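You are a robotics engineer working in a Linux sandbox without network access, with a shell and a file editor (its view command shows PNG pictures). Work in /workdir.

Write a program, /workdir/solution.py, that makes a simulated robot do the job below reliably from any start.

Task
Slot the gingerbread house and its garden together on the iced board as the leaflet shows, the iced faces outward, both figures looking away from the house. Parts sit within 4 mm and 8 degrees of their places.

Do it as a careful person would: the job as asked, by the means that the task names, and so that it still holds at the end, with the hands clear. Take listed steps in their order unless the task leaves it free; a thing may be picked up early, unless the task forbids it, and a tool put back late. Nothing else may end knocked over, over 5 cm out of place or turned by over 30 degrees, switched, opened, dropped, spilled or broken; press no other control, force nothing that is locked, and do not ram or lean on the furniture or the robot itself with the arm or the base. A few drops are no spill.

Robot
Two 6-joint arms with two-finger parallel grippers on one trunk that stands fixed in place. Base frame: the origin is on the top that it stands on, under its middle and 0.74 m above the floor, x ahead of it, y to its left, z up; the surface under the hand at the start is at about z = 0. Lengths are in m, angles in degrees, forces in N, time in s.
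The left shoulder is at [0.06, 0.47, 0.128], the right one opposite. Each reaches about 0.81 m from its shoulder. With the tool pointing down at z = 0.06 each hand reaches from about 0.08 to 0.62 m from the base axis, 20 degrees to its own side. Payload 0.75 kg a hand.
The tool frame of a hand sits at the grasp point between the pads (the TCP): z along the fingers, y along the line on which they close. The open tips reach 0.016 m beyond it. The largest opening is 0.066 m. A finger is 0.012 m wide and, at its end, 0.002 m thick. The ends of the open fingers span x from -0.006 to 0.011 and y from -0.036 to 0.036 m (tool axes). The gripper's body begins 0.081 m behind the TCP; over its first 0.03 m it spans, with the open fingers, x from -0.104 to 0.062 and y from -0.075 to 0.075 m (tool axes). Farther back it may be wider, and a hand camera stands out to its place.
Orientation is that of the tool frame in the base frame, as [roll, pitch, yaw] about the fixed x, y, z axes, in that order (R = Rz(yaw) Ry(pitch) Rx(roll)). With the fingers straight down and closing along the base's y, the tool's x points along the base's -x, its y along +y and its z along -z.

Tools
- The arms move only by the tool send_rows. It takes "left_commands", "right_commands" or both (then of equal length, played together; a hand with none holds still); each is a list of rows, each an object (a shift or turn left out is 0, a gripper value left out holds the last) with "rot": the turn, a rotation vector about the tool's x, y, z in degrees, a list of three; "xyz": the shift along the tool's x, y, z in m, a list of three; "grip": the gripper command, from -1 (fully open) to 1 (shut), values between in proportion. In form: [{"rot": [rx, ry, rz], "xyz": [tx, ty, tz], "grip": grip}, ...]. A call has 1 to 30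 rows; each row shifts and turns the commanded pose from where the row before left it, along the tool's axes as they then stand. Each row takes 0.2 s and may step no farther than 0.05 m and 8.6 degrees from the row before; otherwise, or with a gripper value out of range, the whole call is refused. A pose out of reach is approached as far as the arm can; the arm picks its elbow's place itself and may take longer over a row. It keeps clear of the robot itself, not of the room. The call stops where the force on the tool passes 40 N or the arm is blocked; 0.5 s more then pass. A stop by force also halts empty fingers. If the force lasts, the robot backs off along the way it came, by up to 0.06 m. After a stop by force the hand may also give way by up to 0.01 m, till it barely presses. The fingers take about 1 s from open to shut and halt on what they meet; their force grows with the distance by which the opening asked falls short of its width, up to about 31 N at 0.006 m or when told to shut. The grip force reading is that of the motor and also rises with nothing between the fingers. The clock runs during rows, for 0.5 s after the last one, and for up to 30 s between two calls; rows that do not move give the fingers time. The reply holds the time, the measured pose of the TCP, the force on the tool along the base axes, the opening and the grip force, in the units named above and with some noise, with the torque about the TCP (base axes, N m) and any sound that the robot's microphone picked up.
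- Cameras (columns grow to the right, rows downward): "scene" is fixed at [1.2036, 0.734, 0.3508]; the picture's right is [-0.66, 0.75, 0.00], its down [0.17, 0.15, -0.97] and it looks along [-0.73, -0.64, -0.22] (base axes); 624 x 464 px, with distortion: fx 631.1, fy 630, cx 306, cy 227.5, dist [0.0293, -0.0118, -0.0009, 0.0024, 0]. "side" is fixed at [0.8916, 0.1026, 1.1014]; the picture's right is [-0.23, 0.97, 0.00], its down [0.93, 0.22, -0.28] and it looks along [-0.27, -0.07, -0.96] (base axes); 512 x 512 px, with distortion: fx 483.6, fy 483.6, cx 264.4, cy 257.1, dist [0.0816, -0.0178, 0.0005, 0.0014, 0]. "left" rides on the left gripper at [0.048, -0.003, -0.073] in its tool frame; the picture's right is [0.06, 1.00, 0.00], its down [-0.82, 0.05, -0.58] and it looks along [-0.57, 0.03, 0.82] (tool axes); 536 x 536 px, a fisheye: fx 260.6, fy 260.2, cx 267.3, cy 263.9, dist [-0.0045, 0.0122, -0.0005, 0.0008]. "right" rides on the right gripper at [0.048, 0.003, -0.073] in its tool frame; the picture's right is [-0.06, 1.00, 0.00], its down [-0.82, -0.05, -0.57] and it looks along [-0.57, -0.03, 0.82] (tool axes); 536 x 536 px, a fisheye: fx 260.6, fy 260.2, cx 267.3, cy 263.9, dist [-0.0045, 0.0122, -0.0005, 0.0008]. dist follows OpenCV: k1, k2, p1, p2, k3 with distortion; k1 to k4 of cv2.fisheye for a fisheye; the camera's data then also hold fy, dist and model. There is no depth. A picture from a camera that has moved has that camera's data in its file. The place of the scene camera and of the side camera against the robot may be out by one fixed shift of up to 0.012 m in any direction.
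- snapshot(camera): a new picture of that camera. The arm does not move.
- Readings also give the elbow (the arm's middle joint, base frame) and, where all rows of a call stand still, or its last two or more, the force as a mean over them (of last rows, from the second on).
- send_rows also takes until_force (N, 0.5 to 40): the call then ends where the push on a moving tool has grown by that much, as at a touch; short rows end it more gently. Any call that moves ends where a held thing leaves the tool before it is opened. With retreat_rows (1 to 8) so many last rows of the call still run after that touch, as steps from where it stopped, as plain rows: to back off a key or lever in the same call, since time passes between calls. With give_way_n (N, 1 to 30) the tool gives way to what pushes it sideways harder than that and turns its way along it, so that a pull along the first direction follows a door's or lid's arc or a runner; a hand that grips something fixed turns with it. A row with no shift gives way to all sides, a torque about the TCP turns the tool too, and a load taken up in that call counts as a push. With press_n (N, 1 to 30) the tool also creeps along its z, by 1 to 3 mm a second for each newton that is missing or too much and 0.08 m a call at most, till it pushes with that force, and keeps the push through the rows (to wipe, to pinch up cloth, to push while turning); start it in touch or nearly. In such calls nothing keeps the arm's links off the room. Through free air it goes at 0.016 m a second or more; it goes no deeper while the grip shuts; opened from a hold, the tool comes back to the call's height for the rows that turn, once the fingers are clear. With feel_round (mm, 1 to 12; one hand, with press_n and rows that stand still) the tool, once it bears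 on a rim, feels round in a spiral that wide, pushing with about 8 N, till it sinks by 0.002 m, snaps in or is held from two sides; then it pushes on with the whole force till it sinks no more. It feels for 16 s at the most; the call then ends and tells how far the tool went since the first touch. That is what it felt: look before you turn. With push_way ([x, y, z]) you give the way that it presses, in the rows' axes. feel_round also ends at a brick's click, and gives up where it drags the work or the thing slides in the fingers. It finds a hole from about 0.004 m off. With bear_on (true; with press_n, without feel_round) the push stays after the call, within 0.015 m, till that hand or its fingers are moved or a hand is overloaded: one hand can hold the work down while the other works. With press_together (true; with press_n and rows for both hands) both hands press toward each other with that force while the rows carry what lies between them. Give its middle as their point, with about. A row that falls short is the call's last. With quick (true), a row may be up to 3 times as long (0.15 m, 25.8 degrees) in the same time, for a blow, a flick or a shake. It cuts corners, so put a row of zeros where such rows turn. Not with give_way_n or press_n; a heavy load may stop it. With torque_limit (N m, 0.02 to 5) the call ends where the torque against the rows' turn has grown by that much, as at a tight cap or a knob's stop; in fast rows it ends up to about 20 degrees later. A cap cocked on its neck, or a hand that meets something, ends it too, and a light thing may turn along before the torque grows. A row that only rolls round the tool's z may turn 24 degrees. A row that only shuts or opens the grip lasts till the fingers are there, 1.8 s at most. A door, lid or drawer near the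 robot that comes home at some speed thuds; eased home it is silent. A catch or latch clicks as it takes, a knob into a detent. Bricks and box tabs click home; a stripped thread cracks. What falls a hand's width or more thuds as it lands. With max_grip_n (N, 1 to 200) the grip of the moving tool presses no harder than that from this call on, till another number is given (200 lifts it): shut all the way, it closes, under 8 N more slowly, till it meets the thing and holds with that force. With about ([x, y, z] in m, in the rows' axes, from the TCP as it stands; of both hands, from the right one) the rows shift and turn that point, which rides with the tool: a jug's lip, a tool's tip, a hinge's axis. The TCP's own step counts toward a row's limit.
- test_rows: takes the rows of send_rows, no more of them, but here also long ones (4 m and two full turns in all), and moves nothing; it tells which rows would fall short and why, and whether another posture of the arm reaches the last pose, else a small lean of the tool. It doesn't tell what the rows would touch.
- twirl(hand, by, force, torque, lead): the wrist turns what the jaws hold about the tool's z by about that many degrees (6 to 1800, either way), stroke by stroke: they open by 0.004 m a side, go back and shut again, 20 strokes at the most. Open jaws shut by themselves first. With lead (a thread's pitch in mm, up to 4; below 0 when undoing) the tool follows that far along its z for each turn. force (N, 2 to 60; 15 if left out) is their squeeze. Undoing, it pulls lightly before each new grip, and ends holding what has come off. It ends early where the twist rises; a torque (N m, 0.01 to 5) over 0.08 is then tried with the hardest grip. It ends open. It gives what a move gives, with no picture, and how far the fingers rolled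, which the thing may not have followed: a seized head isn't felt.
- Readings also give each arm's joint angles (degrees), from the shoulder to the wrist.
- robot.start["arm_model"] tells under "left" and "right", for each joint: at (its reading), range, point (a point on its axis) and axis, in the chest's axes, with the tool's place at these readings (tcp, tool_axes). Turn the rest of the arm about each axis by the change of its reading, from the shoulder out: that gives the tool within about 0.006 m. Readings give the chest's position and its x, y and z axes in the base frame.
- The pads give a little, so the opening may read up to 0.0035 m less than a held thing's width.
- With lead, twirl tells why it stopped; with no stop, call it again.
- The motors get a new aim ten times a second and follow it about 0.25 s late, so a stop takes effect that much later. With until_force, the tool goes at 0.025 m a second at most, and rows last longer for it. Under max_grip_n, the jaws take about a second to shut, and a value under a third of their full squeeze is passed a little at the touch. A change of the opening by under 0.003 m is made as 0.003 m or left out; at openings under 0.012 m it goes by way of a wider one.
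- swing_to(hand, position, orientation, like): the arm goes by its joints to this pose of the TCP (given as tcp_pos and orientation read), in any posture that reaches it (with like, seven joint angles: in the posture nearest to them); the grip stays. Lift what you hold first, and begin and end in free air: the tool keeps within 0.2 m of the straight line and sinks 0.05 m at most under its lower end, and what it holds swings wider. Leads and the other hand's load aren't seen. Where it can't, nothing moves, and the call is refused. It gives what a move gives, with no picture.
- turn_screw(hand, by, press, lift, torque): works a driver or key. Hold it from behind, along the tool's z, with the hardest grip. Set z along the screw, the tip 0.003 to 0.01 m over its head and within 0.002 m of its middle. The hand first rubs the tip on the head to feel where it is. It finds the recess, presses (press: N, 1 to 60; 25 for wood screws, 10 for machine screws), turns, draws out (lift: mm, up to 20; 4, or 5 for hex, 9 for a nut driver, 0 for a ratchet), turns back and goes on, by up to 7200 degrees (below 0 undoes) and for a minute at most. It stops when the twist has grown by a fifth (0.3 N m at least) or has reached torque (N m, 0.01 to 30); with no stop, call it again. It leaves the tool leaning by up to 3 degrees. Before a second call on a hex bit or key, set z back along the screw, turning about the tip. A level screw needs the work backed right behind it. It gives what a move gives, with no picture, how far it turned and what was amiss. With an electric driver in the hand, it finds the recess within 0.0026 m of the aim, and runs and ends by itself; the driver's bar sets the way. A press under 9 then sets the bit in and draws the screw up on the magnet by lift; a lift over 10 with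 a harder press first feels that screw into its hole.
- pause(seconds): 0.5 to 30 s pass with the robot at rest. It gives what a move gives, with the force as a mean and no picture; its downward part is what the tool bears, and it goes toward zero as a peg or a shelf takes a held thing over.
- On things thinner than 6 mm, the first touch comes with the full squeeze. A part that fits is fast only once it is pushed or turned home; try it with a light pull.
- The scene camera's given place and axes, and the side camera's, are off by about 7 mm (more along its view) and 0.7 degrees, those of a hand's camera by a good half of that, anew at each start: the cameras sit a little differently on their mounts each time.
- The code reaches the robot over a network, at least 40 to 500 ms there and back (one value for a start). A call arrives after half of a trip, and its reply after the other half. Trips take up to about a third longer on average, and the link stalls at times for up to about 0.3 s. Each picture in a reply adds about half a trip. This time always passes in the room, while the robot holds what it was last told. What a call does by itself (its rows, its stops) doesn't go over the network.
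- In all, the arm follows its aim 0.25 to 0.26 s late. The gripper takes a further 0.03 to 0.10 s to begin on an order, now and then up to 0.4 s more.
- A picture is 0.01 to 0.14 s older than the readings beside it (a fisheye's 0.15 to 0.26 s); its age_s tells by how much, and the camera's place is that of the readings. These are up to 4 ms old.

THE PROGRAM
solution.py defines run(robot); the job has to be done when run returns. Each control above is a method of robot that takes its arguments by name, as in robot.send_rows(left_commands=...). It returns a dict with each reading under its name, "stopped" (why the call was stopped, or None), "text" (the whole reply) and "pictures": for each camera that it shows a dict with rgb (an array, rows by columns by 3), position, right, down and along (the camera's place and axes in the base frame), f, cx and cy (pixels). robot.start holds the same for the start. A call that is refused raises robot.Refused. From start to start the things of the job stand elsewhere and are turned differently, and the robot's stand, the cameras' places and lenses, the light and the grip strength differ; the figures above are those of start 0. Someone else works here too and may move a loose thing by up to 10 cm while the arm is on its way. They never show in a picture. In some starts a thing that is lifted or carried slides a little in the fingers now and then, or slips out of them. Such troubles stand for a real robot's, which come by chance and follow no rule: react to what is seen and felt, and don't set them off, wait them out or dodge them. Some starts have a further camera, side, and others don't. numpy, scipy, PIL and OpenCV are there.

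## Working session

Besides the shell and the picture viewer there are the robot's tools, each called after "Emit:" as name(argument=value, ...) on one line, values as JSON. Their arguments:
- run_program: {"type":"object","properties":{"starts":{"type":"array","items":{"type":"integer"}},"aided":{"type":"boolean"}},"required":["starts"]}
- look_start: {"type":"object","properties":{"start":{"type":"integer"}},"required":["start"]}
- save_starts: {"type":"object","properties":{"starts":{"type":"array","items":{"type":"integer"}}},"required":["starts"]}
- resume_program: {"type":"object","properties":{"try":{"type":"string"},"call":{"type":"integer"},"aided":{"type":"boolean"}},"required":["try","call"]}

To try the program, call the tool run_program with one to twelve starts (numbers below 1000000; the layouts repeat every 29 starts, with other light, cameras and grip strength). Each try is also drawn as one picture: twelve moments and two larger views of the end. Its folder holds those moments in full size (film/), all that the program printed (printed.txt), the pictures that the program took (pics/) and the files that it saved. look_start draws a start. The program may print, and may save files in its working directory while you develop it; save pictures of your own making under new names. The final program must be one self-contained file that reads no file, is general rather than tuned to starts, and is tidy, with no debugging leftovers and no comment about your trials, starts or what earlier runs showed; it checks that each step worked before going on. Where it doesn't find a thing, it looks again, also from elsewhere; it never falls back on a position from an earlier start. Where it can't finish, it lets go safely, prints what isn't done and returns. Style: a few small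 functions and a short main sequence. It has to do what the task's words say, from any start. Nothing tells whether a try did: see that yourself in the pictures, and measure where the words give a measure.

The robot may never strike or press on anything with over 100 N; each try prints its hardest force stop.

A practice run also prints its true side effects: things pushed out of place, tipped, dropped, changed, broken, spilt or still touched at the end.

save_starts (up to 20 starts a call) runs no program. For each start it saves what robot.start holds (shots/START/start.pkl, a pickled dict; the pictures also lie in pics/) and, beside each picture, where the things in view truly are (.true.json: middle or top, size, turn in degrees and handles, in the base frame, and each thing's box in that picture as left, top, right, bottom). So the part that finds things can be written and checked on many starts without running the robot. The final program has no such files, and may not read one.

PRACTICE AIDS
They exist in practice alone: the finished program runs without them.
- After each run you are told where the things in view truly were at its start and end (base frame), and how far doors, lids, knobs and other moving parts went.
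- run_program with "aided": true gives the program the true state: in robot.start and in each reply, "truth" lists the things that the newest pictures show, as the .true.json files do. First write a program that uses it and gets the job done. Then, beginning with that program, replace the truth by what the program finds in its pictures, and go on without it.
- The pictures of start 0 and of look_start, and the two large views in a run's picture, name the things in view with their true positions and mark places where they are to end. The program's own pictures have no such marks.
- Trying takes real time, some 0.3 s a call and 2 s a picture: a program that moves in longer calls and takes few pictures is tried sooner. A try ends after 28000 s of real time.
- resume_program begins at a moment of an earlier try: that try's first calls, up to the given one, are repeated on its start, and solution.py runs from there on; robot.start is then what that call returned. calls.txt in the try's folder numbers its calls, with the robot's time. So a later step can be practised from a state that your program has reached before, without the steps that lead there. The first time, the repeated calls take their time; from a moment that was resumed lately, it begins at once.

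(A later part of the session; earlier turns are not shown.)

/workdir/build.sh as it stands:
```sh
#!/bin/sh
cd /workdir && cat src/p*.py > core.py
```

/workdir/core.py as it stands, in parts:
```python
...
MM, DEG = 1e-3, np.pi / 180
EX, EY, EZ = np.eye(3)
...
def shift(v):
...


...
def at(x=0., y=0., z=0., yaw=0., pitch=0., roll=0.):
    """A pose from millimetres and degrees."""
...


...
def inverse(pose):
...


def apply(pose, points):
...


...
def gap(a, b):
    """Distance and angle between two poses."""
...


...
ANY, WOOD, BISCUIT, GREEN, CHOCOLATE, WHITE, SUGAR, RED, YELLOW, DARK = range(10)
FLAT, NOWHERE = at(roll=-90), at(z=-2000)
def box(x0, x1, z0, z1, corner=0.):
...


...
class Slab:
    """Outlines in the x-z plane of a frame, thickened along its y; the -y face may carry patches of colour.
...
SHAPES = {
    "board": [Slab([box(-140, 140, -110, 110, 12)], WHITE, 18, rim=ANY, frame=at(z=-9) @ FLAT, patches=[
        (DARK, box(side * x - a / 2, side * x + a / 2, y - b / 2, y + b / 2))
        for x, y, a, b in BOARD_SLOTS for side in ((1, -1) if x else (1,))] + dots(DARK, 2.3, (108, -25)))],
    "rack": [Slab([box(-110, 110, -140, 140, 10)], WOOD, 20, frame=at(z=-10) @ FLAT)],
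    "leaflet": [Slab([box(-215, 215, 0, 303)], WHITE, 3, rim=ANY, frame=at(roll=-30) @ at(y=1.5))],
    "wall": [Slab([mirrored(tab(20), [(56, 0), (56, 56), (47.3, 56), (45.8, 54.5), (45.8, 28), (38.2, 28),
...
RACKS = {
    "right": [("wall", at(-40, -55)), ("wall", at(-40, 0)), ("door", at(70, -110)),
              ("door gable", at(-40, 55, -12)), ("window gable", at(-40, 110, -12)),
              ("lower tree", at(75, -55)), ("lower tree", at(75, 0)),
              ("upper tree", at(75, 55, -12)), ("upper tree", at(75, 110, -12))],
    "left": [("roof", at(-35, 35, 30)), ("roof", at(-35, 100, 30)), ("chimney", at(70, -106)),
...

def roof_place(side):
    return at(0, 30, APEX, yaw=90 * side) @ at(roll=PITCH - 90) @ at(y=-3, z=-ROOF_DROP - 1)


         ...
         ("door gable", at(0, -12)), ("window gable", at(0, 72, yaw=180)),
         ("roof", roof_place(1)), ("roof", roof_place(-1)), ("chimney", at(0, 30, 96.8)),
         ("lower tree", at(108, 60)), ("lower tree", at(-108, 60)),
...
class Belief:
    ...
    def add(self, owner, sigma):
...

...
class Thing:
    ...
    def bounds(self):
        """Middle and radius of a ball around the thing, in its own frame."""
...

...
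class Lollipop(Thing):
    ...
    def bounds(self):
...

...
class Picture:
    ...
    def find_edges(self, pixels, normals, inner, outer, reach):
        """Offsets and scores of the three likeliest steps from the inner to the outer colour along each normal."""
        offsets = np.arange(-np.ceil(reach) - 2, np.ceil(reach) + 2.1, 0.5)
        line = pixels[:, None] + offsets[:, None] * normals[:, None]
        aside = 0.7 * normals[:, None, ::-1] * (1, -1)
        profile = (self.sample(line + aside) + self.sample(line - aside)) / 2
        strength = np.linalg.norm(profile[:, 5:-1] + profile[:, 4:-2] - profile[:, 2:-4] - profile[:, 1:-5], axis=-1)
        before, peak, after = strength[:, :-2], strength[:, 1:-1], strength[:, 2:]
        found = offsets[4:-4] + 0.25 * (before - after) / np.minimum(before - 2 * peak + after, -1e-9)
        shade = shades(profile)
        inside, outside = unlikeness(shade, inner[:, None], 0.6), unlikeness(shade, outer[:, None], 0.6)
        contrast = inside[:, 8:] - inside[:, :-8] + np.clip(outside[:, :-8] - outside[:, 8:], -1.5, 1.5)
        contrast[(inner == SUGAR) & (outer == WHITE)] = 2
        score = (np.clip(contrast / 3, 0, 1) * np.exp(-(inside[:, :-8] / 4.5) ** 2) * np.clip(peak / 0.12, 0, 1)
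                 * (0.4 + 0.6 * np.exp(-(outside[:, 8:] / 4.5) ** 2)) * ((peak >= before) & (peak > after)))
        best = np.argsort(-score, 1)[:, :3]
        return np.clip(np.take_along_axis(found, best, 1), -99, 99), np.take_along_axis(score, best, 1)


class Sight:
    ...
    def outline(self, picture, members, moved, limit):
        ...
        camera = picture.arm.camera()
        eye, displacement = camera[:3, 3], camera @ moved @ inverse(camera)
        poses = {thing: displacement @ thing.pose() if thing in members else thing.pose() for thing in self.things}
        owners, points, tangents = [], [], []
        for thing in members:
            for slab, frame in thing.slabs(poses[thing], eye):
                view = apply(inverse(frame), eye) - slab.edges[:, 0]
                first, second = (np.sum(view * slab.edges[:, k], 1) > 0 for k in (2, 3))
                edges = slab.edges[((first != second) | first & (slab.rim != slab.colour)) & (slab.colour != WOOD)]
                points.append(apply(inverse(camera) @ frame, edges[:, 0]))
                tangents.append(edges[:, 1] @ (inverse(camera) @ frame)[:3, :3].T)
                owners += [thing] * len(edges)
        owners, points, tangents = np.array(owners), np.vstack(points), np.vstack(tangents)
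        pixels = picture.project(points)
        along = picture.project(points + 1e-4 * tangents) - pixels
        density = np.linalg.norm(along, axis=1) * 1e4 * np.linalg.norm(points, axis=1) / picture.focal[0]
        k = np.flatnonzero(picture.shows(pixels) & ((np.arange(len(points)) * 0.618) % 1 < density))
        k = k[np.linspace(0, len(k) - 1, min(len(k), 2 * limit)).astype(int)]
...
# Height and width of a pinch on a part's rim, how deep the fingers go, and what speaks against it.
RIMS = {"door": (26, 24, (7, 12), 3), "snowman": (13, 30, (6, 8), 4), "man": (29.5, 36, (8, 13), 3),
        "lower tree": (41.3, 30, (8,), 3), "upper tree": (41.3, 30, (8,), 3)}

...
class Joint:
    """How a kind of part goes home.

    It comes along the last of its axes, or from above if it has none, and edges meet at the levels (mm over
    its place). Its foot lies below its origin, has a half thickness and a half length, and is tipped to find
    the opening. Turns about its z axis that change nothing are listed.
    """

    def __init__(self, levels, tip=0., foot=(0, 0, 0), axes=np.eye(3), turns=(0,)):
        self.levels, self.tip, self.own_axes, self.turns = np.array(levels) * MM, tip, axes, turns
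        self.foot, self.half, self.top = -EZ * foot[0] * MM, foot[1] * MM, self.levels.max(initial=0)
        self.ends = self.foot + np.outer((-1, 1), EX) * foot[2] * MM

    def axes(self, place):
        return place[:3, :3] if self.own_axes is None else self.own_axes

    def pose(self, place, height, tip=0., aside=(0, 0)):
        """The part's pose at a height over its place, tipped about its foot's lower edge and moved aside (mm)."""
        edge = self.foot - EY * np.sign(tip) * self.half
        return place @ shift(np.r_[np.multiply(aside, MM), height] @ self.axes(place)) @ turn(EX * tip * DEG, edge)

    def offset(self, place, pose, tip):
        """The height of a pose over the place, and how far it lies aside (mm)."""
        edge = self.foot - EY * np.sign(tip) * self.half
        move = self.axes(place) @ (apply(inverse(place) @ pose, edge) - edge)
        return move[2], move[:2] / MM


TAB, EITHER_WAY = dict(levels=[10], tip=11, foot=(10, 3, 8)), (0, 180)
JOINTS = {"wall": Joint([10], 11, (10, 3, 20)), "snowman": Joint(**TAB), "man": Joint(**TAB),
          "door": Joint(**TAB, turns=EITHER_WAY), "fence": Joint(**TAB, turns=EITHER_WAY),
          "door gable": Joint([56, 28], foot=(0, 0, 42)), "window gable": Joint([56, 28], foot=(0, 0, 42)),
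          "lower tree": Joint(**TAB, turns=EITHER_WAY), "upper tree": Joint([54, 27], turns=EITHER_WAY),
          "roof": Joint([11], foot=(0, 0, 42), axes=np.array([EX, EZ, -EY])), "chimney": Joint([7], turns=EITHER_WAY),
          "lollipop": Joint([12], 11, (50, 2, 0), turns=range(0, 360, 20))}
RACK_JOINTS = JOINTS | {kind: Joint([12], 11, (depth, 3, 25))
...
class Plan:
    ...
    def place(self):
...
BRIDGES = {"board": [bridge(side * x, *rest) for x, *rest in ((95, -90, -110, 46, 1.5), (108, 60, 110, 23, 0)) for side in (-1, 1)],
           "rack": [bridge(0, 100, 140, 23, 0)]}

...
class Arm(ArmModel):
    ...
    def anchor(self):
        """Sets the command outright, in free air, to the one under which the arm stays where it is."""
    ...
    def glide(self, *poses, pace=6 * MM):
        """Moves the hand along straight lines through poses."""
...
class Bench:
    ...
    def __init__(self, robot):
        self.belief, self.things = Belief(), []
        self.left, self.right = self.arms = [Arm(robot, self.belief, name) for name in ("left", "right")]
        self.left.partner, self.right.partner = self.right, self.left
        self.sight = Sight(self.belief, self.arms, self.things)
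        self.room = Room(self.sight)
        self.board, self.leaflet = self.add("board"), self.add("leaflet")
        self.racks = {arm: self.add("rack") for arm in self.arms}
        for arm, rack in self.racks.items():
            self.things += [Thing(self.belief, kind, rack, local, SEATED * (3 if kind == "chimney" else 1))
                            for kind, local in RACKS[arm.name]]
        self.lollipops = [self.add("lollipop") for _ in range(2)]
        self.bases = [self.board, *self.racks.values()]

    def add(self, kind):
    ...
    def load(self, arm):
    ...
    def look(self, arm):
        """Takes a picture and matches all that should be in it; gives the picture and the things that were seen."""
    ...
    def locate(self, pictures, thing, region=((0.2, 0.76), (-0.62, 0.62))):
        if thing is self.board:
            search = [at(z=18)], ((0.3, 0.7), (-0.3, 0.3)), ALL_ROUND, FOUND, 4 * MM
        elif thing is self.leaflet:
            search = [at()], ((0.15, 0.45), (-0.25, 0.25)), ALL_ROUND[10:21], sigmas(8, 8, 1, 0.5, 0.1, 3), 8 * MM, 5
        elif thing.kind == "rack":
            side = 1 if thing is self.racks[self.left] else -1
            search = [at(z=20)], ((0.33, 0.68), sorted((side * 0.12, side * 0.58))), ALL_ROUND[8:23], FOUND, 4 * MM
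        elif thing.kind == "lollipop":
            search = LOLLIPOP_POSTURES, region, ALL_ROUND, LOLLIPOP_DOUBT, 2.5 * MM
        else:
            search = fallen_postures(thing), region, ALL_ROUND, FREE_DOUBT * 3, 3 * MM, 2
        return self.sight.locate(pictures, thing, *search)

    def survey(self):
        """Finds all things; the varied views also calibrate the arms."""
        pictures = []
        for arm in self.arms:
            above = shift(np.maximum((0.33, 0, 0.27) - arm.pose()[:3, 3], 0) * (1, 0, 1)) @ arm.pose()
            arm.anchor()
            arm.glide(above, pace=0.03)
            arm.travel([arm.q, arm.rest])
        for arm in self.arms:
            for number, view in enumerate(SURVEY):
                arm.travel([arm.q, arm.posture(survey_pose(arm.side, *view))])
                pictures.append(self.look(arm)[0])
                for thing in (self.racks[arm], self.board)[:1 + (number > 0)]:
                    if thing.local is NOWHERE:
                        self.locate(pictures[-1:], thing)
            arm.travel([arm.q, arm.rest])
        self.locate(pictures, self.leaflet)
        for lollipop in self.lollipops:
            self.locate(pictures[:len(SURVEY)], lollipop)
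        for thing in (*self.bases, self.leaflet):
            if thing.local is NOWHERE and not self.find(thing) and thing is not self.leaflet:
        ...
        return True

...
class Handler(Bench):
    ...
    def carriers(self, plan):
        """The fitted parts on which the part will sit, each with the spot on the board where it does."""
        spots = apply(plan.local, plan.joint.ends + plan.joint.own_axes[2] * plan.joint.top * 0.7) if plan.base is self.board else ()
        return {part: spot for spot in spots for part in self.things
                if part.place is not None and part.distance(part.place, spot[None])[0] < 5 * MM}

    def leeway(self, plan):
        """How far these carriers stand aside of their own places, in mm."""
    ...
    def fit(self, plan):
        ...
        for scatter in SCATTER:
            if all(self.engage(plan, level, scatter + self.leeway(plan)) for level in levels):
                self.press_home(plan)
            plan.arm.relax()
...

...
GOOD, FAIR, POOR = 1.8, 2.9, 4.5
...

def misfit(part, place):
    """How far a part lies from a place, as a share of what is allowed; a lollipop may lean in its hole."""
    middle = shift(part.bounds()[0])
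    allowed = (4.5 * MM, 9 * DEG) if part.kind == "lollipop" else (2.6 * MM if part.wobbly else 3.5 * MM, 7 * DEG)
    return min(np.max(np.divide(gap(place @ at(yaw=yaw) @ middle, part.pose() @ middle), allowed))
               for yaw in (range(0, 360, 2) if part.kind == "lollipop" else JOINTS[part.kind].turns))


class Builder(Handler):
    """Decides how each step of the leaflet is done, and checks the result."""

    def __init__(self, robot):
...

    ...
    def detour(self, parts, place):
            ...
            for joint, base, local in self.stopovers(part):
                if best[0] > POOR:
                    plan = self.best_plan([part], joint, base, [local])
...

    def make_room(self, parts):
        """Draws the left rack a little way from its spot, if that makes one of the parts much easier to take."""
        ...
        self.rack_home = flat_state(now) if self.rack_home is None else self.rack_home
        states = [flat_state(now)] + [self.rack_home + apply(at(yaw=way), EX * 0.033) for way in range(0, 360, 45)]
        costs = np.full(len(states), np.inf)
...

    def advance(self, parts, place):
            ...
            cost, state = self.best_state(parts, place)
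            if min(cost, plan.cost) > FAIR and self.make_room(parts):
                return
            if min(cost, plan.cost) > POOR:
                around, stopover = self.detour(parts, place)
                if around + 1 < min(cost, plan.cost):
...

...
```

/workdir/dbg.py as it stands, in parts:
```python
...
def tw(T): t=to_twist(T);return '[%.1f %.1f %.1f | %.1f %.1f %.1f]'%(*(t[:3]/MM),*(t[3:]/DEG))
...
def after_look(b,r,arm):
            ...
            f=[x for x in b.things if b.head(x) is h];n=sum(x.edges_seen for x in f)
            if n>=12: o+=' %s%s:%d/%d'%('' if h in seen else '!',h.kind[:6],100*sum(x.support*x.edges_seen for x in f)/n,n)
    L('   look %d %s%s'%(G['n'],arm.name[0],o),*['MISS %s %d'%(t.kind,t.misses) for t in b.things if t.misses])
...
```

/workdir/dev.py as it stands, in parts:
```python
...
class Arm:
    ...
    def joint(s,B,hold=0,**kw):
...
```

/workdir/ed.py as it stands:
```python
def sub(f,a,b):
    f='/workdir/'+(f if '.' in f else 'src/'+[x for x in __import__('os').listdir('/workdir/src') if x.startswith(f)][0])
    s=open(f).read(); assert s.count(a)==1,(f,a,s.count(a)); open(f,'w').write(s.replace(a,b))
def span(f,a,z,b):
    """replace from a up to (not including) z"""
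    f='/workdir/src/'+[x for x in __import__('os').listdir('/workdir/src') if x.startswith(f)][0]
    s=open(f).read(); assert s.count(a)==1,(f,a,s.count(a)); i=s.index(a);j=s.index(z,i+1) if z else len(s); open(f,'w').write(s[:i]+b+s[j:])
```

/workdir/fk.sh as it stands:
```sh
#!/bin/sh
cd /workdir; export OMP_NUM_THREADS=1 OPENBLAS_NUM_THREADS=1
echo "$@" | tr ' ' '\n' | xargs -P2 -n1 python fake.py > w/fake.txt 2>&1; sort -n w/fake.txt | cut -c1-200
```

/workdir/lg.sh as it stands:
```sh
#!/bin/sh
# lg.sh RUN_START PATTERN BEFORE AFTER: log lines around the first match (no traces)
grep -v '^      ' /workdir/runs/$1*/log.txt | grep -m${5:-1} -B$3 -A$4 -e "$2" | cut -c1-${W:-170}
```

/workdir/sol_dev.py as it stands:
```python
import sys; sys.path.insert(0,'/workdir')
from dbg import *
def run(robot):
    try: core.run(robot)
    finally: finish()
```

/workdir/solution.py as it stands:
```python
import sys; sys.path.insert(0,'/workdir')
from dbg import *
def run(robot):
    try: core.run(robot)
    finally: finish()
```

View /workdir/w/show.png

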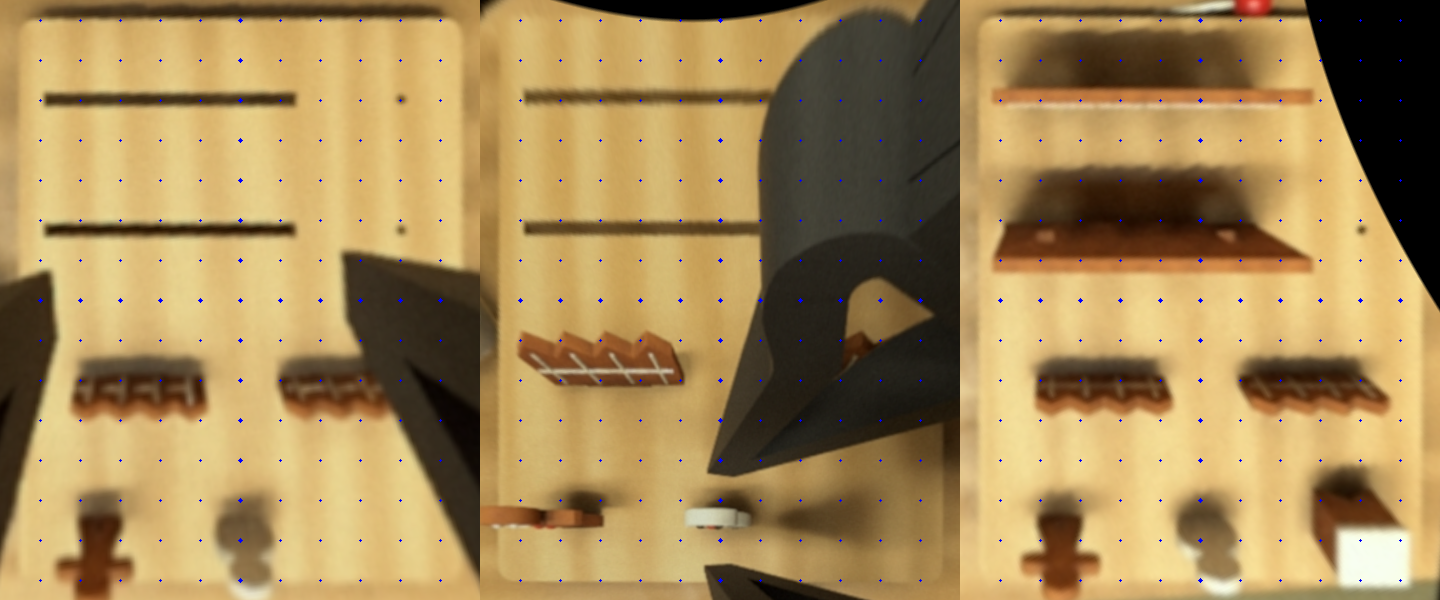

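```bash
cd /workdir; cat > /tmp/e.py <<'E'
import sys; sys.path.insert(0,'/workdir')
from ed import *
sub('p2','''    "rack": [Slab([box(-110, 110, -140, 140, 10)], WOOD, 20, frame=at(z=-10) @ FLAT)],\n''','')
sub('p2','''def roof_place(side):''','''def rack_shape(side):
    lengths = {"wall": 41, "door": 17, "door gable": 113, "window gable": 113, "lower tree": 25, "upper tree": 53,
               "roof": 125, "snowman": 17, "man": 17, "fence": 31}
    slots = [(DARK, box(-0.5, 0.5, -3.4, 3.4) * (lengths[kind], 1) + local[:2, 3] / MM) for kind, local in RACKS[side] if kind in lengths]
    return [Slab([box(-110, 110, -140, 140, 10)], WOOD, 20, slots, frame=at(z=-10) @ FLAT)]


SHAPES |= {side + " rack": rack_shape(side) for side in RACKS}


def roof_place(side):''')
sub('p7','self.add("rack")','self.add(arm.name + " rack")')
sub('p7','elif thing.kind == "rack":','elif thing in self.bases:')
sub('p5','"rack": [bridge','"left rack": [bridge')
sub('p4','''                edges = slab.edges[((first != second) | first & (slab.rim != slab.colour)) & (slab.colour != WOOD)]
''','''                painted = ~slab.edges[:, 3].any(1)
                edges = slab.edges[((first != second) | first & (slab.rim != slab.colour)) & (painted | (slab.colour != WOOD))]
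''')
# first lift
sub('p7','''            above = shift(np.maximum((0.33, 0, 0.27) - arm.pose()[:3, 3], 0) * (1, 0, 1)) @ arm.pose()
            arm.anchor()
            arm.glide(above, pace=0.03)
''','''            _, y, z = arm.pose()[:3, 3]
            arm.anchor()
            arm.glide(shift((0, 0.2 * (arm.shoulder[1] - y), max(0.27 - z, 0))) @ arm.pose(), pace=0.03)
''')
# roof aim, chimney
sub('p5','''    the opening. Turns about its z axis that change nothing are listed.
    """

    def __init__(self, levels, tip=0., foot=(0, 0, 0), axes=np.eye(3), turns=(0,)):
        self.levels, self.tip, self.own_axes, self.turns = np.array(levels) * MM, tip, axes, turns
''','''    the opening. Turns about its z axis that change nothing are listed. Where the part slides to one end of its
    play once it sits, the middle of that play lies aside of its place (mm).
    """

    def __init__(self, levels, tip=0., foot=(0, 0, 0), axes=np.eye(3), turns=(0,), middle=(0, 0)):
        self.levels, self.tip, self.own_axes, self.turns, self.middle = np.array(levels) * MM, tip, axes, turns, middle
''')
sub('p5','''"roof": Joint([11], foot=(0, 0, 42), axes=np.array([EX, EZ, -EY])), "chimney": Joint([7], turns=EITHER_WAY),
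          "lollipop": Joint([12], 11, (50, 2, 0), turns=range(0, 360, 20))}''','''"roof": Joint([11], foot=(0, 0, 42), axes=np.array([EX, EZ, -EY]), middle=(0, 3)),
          "chimney": Joint([7], turns=EITHER_WAY), "lollipop": Joint([12], 11, (50, 2, 0), turns=range(0, 360, 20))}''')
sub('p8','''        spots = apply(plan.local, plan.joint.ends + plan.joint.own_axes[2] * plan.joint.top * 0.7) if plan.base is self.board else ()
''','''        if plan.base is not self.board or plan.part.wobbly:
            return {}
        spots = apply(plan.local, plan.joint.ends + plan.joint.own_axes[2] * plan.joint.top * 0.7)
''')
sub('p8','"""The fitted parts on which the part will sit,','"""The fitted parts into which the part will lock,')
sub('p8','scatter + self.leeway(plan))','scatter + plan.joint.middle + self.leeway(plan))')
sub('p2','at(0, 30, 96.8)','at(0, 30, 95.8)')
span('p8','def misfit(','class Builder','''def misfit(part, place):
    """How far a part lies from a place, as a share of what is allowed; a lollipop may lean in its hole."""
    middle, pose = part.bounds()[0], part.pose()
    move = apply(pose, middle) - apply(place, middle)
    move[2] = max(move[2], move[2] / 2)
    angle = min(gap(place @ at(yaw=yaw), pose)[1] for yaw in (range(0, 360, 2) if part.kind == "lollipop" else JOINTS[part.kind].turns))
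    distance, degrees = {"lollipop": (5, 10), "chimney": (2.4, 6)}.get(part.kind, (4, 7))
    return max(np.linalg.norm(move) / MM / distance, angle / DEG / degrees)


''')
sub('p8','EX * 0.033','EX * 0.037')
sub('p8','''            if min(cost, plan.cost) > FAIR and self.make_room(parts):
                return
            if min(cost, plan.cost) > POOR:
''','''            if min(cost, plan.cost) > FAIR:
                if self.make_room(parts):
                    return
''')
sub('p8','                if best[0] > POOR:','                if best[0] > FAIR + 0.5:')
sub('p5','''RIMS = {"door": (26, 24, (7, 12), 3), "snowman": (13, 30, (6, 8), 4), "man": (29.5, 36, (8, 13), 3),
        "lower tree": (41.3, 30, (8,), 3), "upper tree": (41.3, 30, (8,), 3)}''','''RIMS = {"door": (26, 24, (7, 12), 5), "snowman": (13, 30, (6, 8), 6), "man": (29.5, 36, (8, 13), 5),
        "lower tree": (41.3, 30, (8,), 5), "upper tree": (41.3, 30, (8,), 5)}''')
sub('dbg.py',"h.kind[:6]","h.kind[-4:] if 'rack' in h.kind else h.kind[:6]")
sub('dbg.py',"h.kind[-4:] if 'rack' in h.kind else h.kind[:6]","(h.kind[0]+'rack' if 'rack' in h.kind else h.kind[:6])")
E
python /tmp/e.py; ./build.sh; cat > t38.py <<'E'
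import sys,glob;from show import *
import dbg;dbg.L=lambda *a:None
run=sorted(glob.glob('/workdir/runs/'+sys.argv[1]+'*'))[0]
for n in map(int,sys.argv[2:]):
    b,a=load(run,n);before=[r.pose() for r in b.racks.values()];pic,seen=b.look(a)
    print(n,a.name,*['%s %d/%d %s %s|'%(r.kind[0],100*r.support,r.edges_seen,r in seen,tw(inverse(p)@r.pose())) for r,p in zip(b.racks.values(),before) if r.edges_seen])
E
python t38.py 034_start46 3 4 9 10 30 60 150 248 249 250 251 255 261 262 264 300 330
```

```text
3 left l 100/2 True [-0.6 -10.2 -0.1 | -0.0 0.0 -2.9]|
4 left l 90/33 True [-1.1 -0.5 0.1 | -0.0 0.0 -0.2]|
9 right l 81/16 True [3.1 -0.2 0.0 | 0.0 0.0 0.3]| r 86/36 True [2.2 -4.0 -0.2 | -0.0 -0.0 0.3]|
10 right l 88/18 True [0.8 0.0 0.0 | 0.0 0.0 0.1]| r 87/24 True [0.2 -2.0 -0.1 | 0.0 0.0 0.2]|
30 right l 92/14 True [0.2 0.1 0.0 | 0.0 0.0 -0.1]|
60 right l 87/8 True [-0.1 -0.1 -0.0 | -0.0 -0.0 0.1]| r 83/24 True [-0.0 -0.1 -0.0 | 0.0 0.0 0.0]|
150 left l 84/33 True [-0.1 -0.0 -0.0 | -0.0 0.0 0.1]|
248 left l 95/84 True [0.1 0.3 0.0 | 0.0 -0.0 0.1]|
249 left l 98/54 True [-0.9 -1.6 0.1 | 0.0 0.0 -0.2]|
250 left l 100/51 True [-1.3 -1.7 0.1 | 0.0 -0.0 -0.4]| r 0/1 False [0.0 0.0 -0.0 | 0.0 0.0 0.0]|
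251 left l 100/67 True [-1.9 -1.5 0.0 | 0.0 -0.0 -0.4]|
255 left l 57/7 True [3.9 -5.0 0.0 | 0.0 0.0 -0.3]|
261 left l 97/83 True [-1.2 3.2 0.2 | 0.0 -0.0 0.1]| r 12/16 False [-0.0 0.0 0.0 | 0.0 -0.0 -0.0]|
262 left l 57/142 True [-0.4 0.4 0.0 | -0.0 0.0 0.1]| r 8/12 False [0.0 0.0 -0.0 | 0.0 -0.0 -0.0]|
264 left l 50/116 True [-0.2 0.4 0.1 | 0.0 -0.0 0.0]|
300 left l 69/83 True [-0.0 0.3 0.0 | 0.0 0.0 -0.1]|
330 right l 81/101 True [0.0 0.4 0.0 | 0.0 0.0 -0.2]|
```

```bash
cd /workdir; python show.py 034_start46 262,100,100,330 264,100,0,400 300 >/dev/null; sed -n '/def draw/,/^def /p' vt.py
```

```text
def draw(S,pic,members,im=None,k=2):
    if im is None: im=cv2.resize(np.uint8(np.clip(pic.rgb*255,0,255)),None,fx=k,fy=k,interpolation=cv2.INTER_CUBIC)
    o,p,n,i,u=S.outline(pic,members,np.eye(4),600)
    if len(p)==0: return im
    px=pic.project(p);off,sc=pic.find_edges(px,n,i,u,3);good=((np.abs(off)<1.2)&(sc>0.15)).any(1)
    for (x,y),g in zip(px,good): cv2.circle(im,(int((x+.5)*k*16-8),int((y+.5)*k*16-8)),14,(0,255,255) if g else (255,0,255),-1,cv2.LINE_AA,4)
    return im
def truth(s):
```

View /workdir/w/show.png

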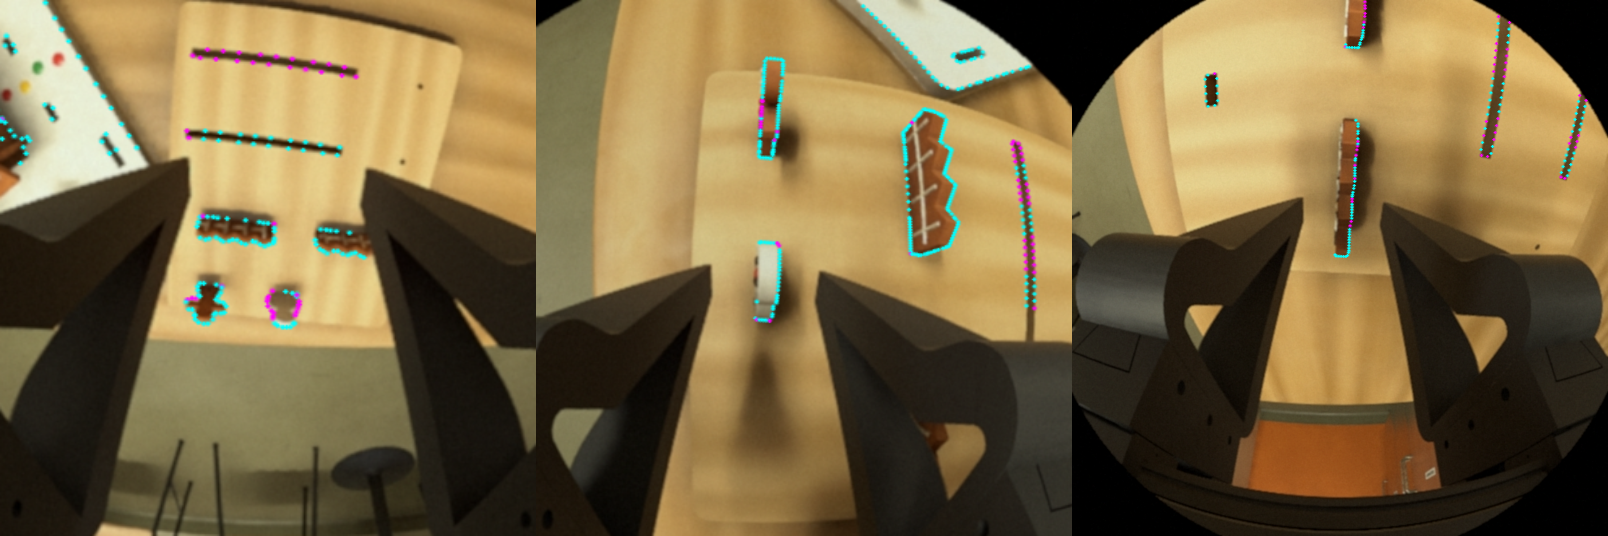

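```bash
cd /workdir; cat > /tmp/e.py <<'E'
import sys; sys.path.insert(0,'/workdir')
from ed import *
sub('p4','''        contrast[(inner == SUGAR) & (outer == WHITE)] = 2
''','''        contrast[(inner == SUGAR) & (outer == WHITE)] = 2
        contrast[inner == WOOD] = 8 * (shade[:, :-8, 2] - shade[:, 8:, 2])[inner == WOOD]
''')
E
python /tmp/e.py; ./build.sh; python t38.py 034_start46 4 9 150 248 250 255 261 262 264 300 330;python t38.py 034_start43 4 9 250 300 330 350 400; W=130 ./lg.sh 034_start41 "AUDIT fence 0.52" 0 200 | grep -A45 "MOVE lollipop" | grep -v look
```

```text
4 left l 57/33 True [-1.1 -0.6 0.1 | -0.0 0.0 -0.2]|
9 right l 68/16 True [3.1 -0.2 0.0 | 0.0 0.0 0.3]| r 77/36 True [2.2 -4.0 -0.2 | -0.0 -0.0 0.3]|
150 left l 75/33 True [-0.1 -0.0 -0.0 | -0.0 0.0 0.1]|
248 left l 100/84 True [0.0 0.3 0.0 | 0.0 -0.0 0.2]|
250 left l 100/51 True [-1.3 -1.7 0.1 | 0.0 0.0 -0.4]| r 0/1 False [0.0 0.0 -0.0 | 0.0 0.0 0.0]|
255 left l 57/7 True [3.9 -5.0 0.0 | 0.0 0.0 -0.3]|
261 left l 100/83 True [-1.2 3.2 0.2 | 0.0 -0.0 0.1]| r 93/16 True [0.0 -0.3 0.0 | 0.0 -0.0 -0.0]|
262 left l 100/142 True [-0.4 0.6 0.1 | -0.0 0.0 0.1]| r 100/12 False [0.0 0.0 -0.0 | 0.0 -0.0 -0.0]|
264 left l 100/116 True [-0.2 0.4 0.1 | 0.0 0.0 0.0]|
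300 left l 98/83 True [0.0 0.4 0.1 | 0.0 0.0 -0.2]|
330 right l 99/101 True [0.1 0.4 0.0 | 0.0 0.0 -0.2]|
4 left l 89/65 True [-0.8 -1.1 0.1 | 0.0 0.0 -0.0]|
9 right l 85/14 True [2.6 -0.1 -0.0 | 0.0 0.0 0.4]| r 82/34 True [3.2 -3.2 -0.2 | -0.0 -0.0 0.2]|
250 left l 86/22 True [0.0 0.0 0.0 | 0.0 -0.0 -0.0]|
300 left l 100/40 True [0.1 0.2 -0.0 | -0.0 -0.0 -0.0]|
330 right l 100/42 True [0.1 0.2 0.0 | 0.0 0.0 -0.0]| r 0/6 False [-0.0 0.0 -0.0 | -0.0 -0.0 -0.0]|
350 right l 100/34 True [0.1 0.0 0.0 | 0.0 -0.0 0.0]| r 0/7 False [-0.0 0.0 -0.0 | -0.0 0.0 -0.0]|
400 left l 100/43 True [-0.4 -0.2 -0.0 | 0.0 0.0 -0.1]|
MOVE lollipop left cost 0.0 width 20 lean 10 tip -11 grasp at [ 3.8 -0.   4.4] board (473,66,223) call 1472 t 1996 
   grip lollipop w 16.8 err [0.8 0.1 0.3 | 0.0 0.1 0.1] q [-55.6  43.7  55.3   1.6  78.  102.2]
   inhand [0.2 0.2 -1.3 | 0.7 -2.4 -0.1] q [ -55.1   30.    74.5   -1.2   62.2 -119.7] leeway [0. 0.]
    engage 12 [0. 0.] True
    review h 10.8 top 10.8 [-3.1  2.3] rot [-2.2 -4.1  0.6] inhand [1.2 0.7 -4.2 | 2.2 -7.3 -0.2]
    review h 23.2 top 23.7 [1.4 1.8] rot [-12.4  -4.6   0.9] inhand [1.7 0.8 -4.6 | 3.9 -11.8 -0.5]
    engage 12 [0. 0.] True
    review h 10.5 top 10.7 [2.5 2.3] rot [-5.7 -5.7 -0.1] inhand [2.8 1.1 -7.0 | 8.9 -18.3 0.6]
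    review h 21.5 top 21.9 [0.2 0.3] rot [-13.7   2.7   0.4] inhand [2.6 1.3 -7.0 | 11.6 -15.2 1.0]
    engage 12 [0. 1.] True
    review h 11.3 top 11.2 [-1.2  3.6] rot [1.5 0.3 0.6] inhand [2.7 1.3 -8.5 | 9.7 -15.5 -0.2]
    review h 23.1 top 23.4 [-1.9  4.6] rot [-10.6   0.8   0.1] inhand [2.8 1.3 -8.6 | 9.3 -14.5 -0.6]
    engage 12 [ 0. -1.] True
    review h 11.6 top 11.7 [-6.4 -0.1] rot [-2.8  3.4 -0. ] inhand [2.8 1.2 -10.1 | 11.0 -11.6 0.1]
    review h 23.2 top 23.6 [-5.3 -0.2] rot [-12.    0.1   0.6] inhand [2.9 1.3 -10.2 | 11.9 -11.4 -0.3]
    engage 12 [1.5 0. ] True
    review h 2.2 top 2.2 [ 1.  -0.1] rot [-1.  -0.2 -1. ] inhand [2.8 1.3 -10.6 | 12.3 -12.0 0.5]
   release w 13.9
DONE lollipop misses 4 seen at [1.9 2.9 0.1 | -1.8 -1.3 0.2] misfit 0.73
```

```bash
cd /workdir; cat > /tmp/e.py <<'E'
import sys; sys.path.insert(0,'/workdir')
from ed import *
span('p8','def misfit(','class Builder','''def misfit(part, place):
    """How far a part lies from a place, as a share of what is allowed; a lollipop may lean in its hole."""
    middle, pose = part.bounds()[0], part.pose()
    if part.kind == "lollipop":
        return np.linalg.norm((pose[:3, 3] - place[:3, 3]) / MM / (8.5, 8.5, 4))
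    move = (apply(pose, middle) - apply(place, middle)) / MM
    move[2] = max(move[2], move[2] / 2)
    angle = min(gap(place @ at(yaw=yaw), pose)[1] for yaw in JOINTS[part.kind].turns)
    return max(np.linalg.norm(move) / (2.4 if part.wobbly else 4), angle / DEG / 7)


''')
E
python /tmp/e.py; ./build.sh; cat > t39.py <<'E'
import sys,re,glob
import numpy as np
nums=lambda l:np.array(list(map(float,re.findall(r'-?\d+\.\d*',l))))
n=0
for f in sorted(sum([glob.glob('runs/%s*/log.txt'%r) for r in sys.argv[1:]],[])):
    g=None
    for l in open(f):
        if l.startswith('MOVE'): g=None;k=l.split()[1]
        if l.startswith('   grip'): g=nums(l)[1:7]
        if l.startswith('   inhand') and g is not None:
            d=nums(l)[:6]+g*(1,0,1,0,1,0);n+=1
            if np.linalg.norm(d[:3])>2.2 or np.linalg.norm(d[3:])>(8 if k=='lollipop' else 3.5): print(f[5:-8],k,d.round(1))
print(n)
E
python t39.py 032 034
```

```text
032_start30 upper [ 2.4  0.2 -2.9  0.1  0.4  0. ]
032_start30 upper [ 1.4  0.1 -1.9  0.2  0.4 -0.1]
032_start31 window [-0.3  0.2  4.7 -0.1  2.9  0.1]
032_start35 roof [ 0.2  0.2  0.5 -0.1 -5.6 -0.2]
032_start35 roof [ 0.8  0.2 -0.9 -1.  -4.3 -0.2]
034_start41 door [ 0.3  0.1 -2.2  0.  -1.   0. ]
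034_start41 lollipop [-1.1  0.9  2.1  3.3  2.4 -7.3]
034_start43 lollipop [-3.1  0.1  1.3  1.1 -0.8  3.6]
034_start45 wall [ 0.6  0.1  4.   0.3 -0.7 -0.1]
034_start45 chimney [ 1.7 -0.4  1.5  0.2 -0.8  0.6]
034_start52 wall [-0.2  0.2  3.8 -0.2  1.2  0. ]
034_start52 door [-3.4  0.1  4.2 -0.7  2.6 -0.4]
034_start52 roof [ 0.   0.2 -2.3 -0.5  0.   0. ]
034_start52 chimney [ 0.9  0.5  0.   0.5 -4.7  0.3]
034_start52 snowman [ 0.4  0.1 -2.3 -0.3 -0.7  0.1]
266
```

```bash
cd /workdir
time ./fk.sh 30 38; cp sol_dev.py solution.py
```

```text
Still running in the background as job /tmp/bash_jobs.1000/3c6388e6fb78 (pid 8531).
```

```bash
cat /tmp/bash_jobs.1000/3c6388e6fb78/stdout /tmp/bash_jobs.1000/3c6388e6fb78/stderr
```

```text
30 598s [195] [255] [225] [120] [135] loL1.8d6b90rP loL1.0d6b43r [RACK] loL2.3d3b70rP [165] loL0.9d6b70r snL1.2P snL2.0 maL0.9P [225]
38 333s [195] waR1.8 [255] doR2.5 [225] [120] [150] loL1.0d6b90r loL4.0d3b90rP [165] loL1.5d3b33r snL2.0 maL0.2P [210]

real	9m58.739s
user	12m57.233s
sys	0m40.107s
```

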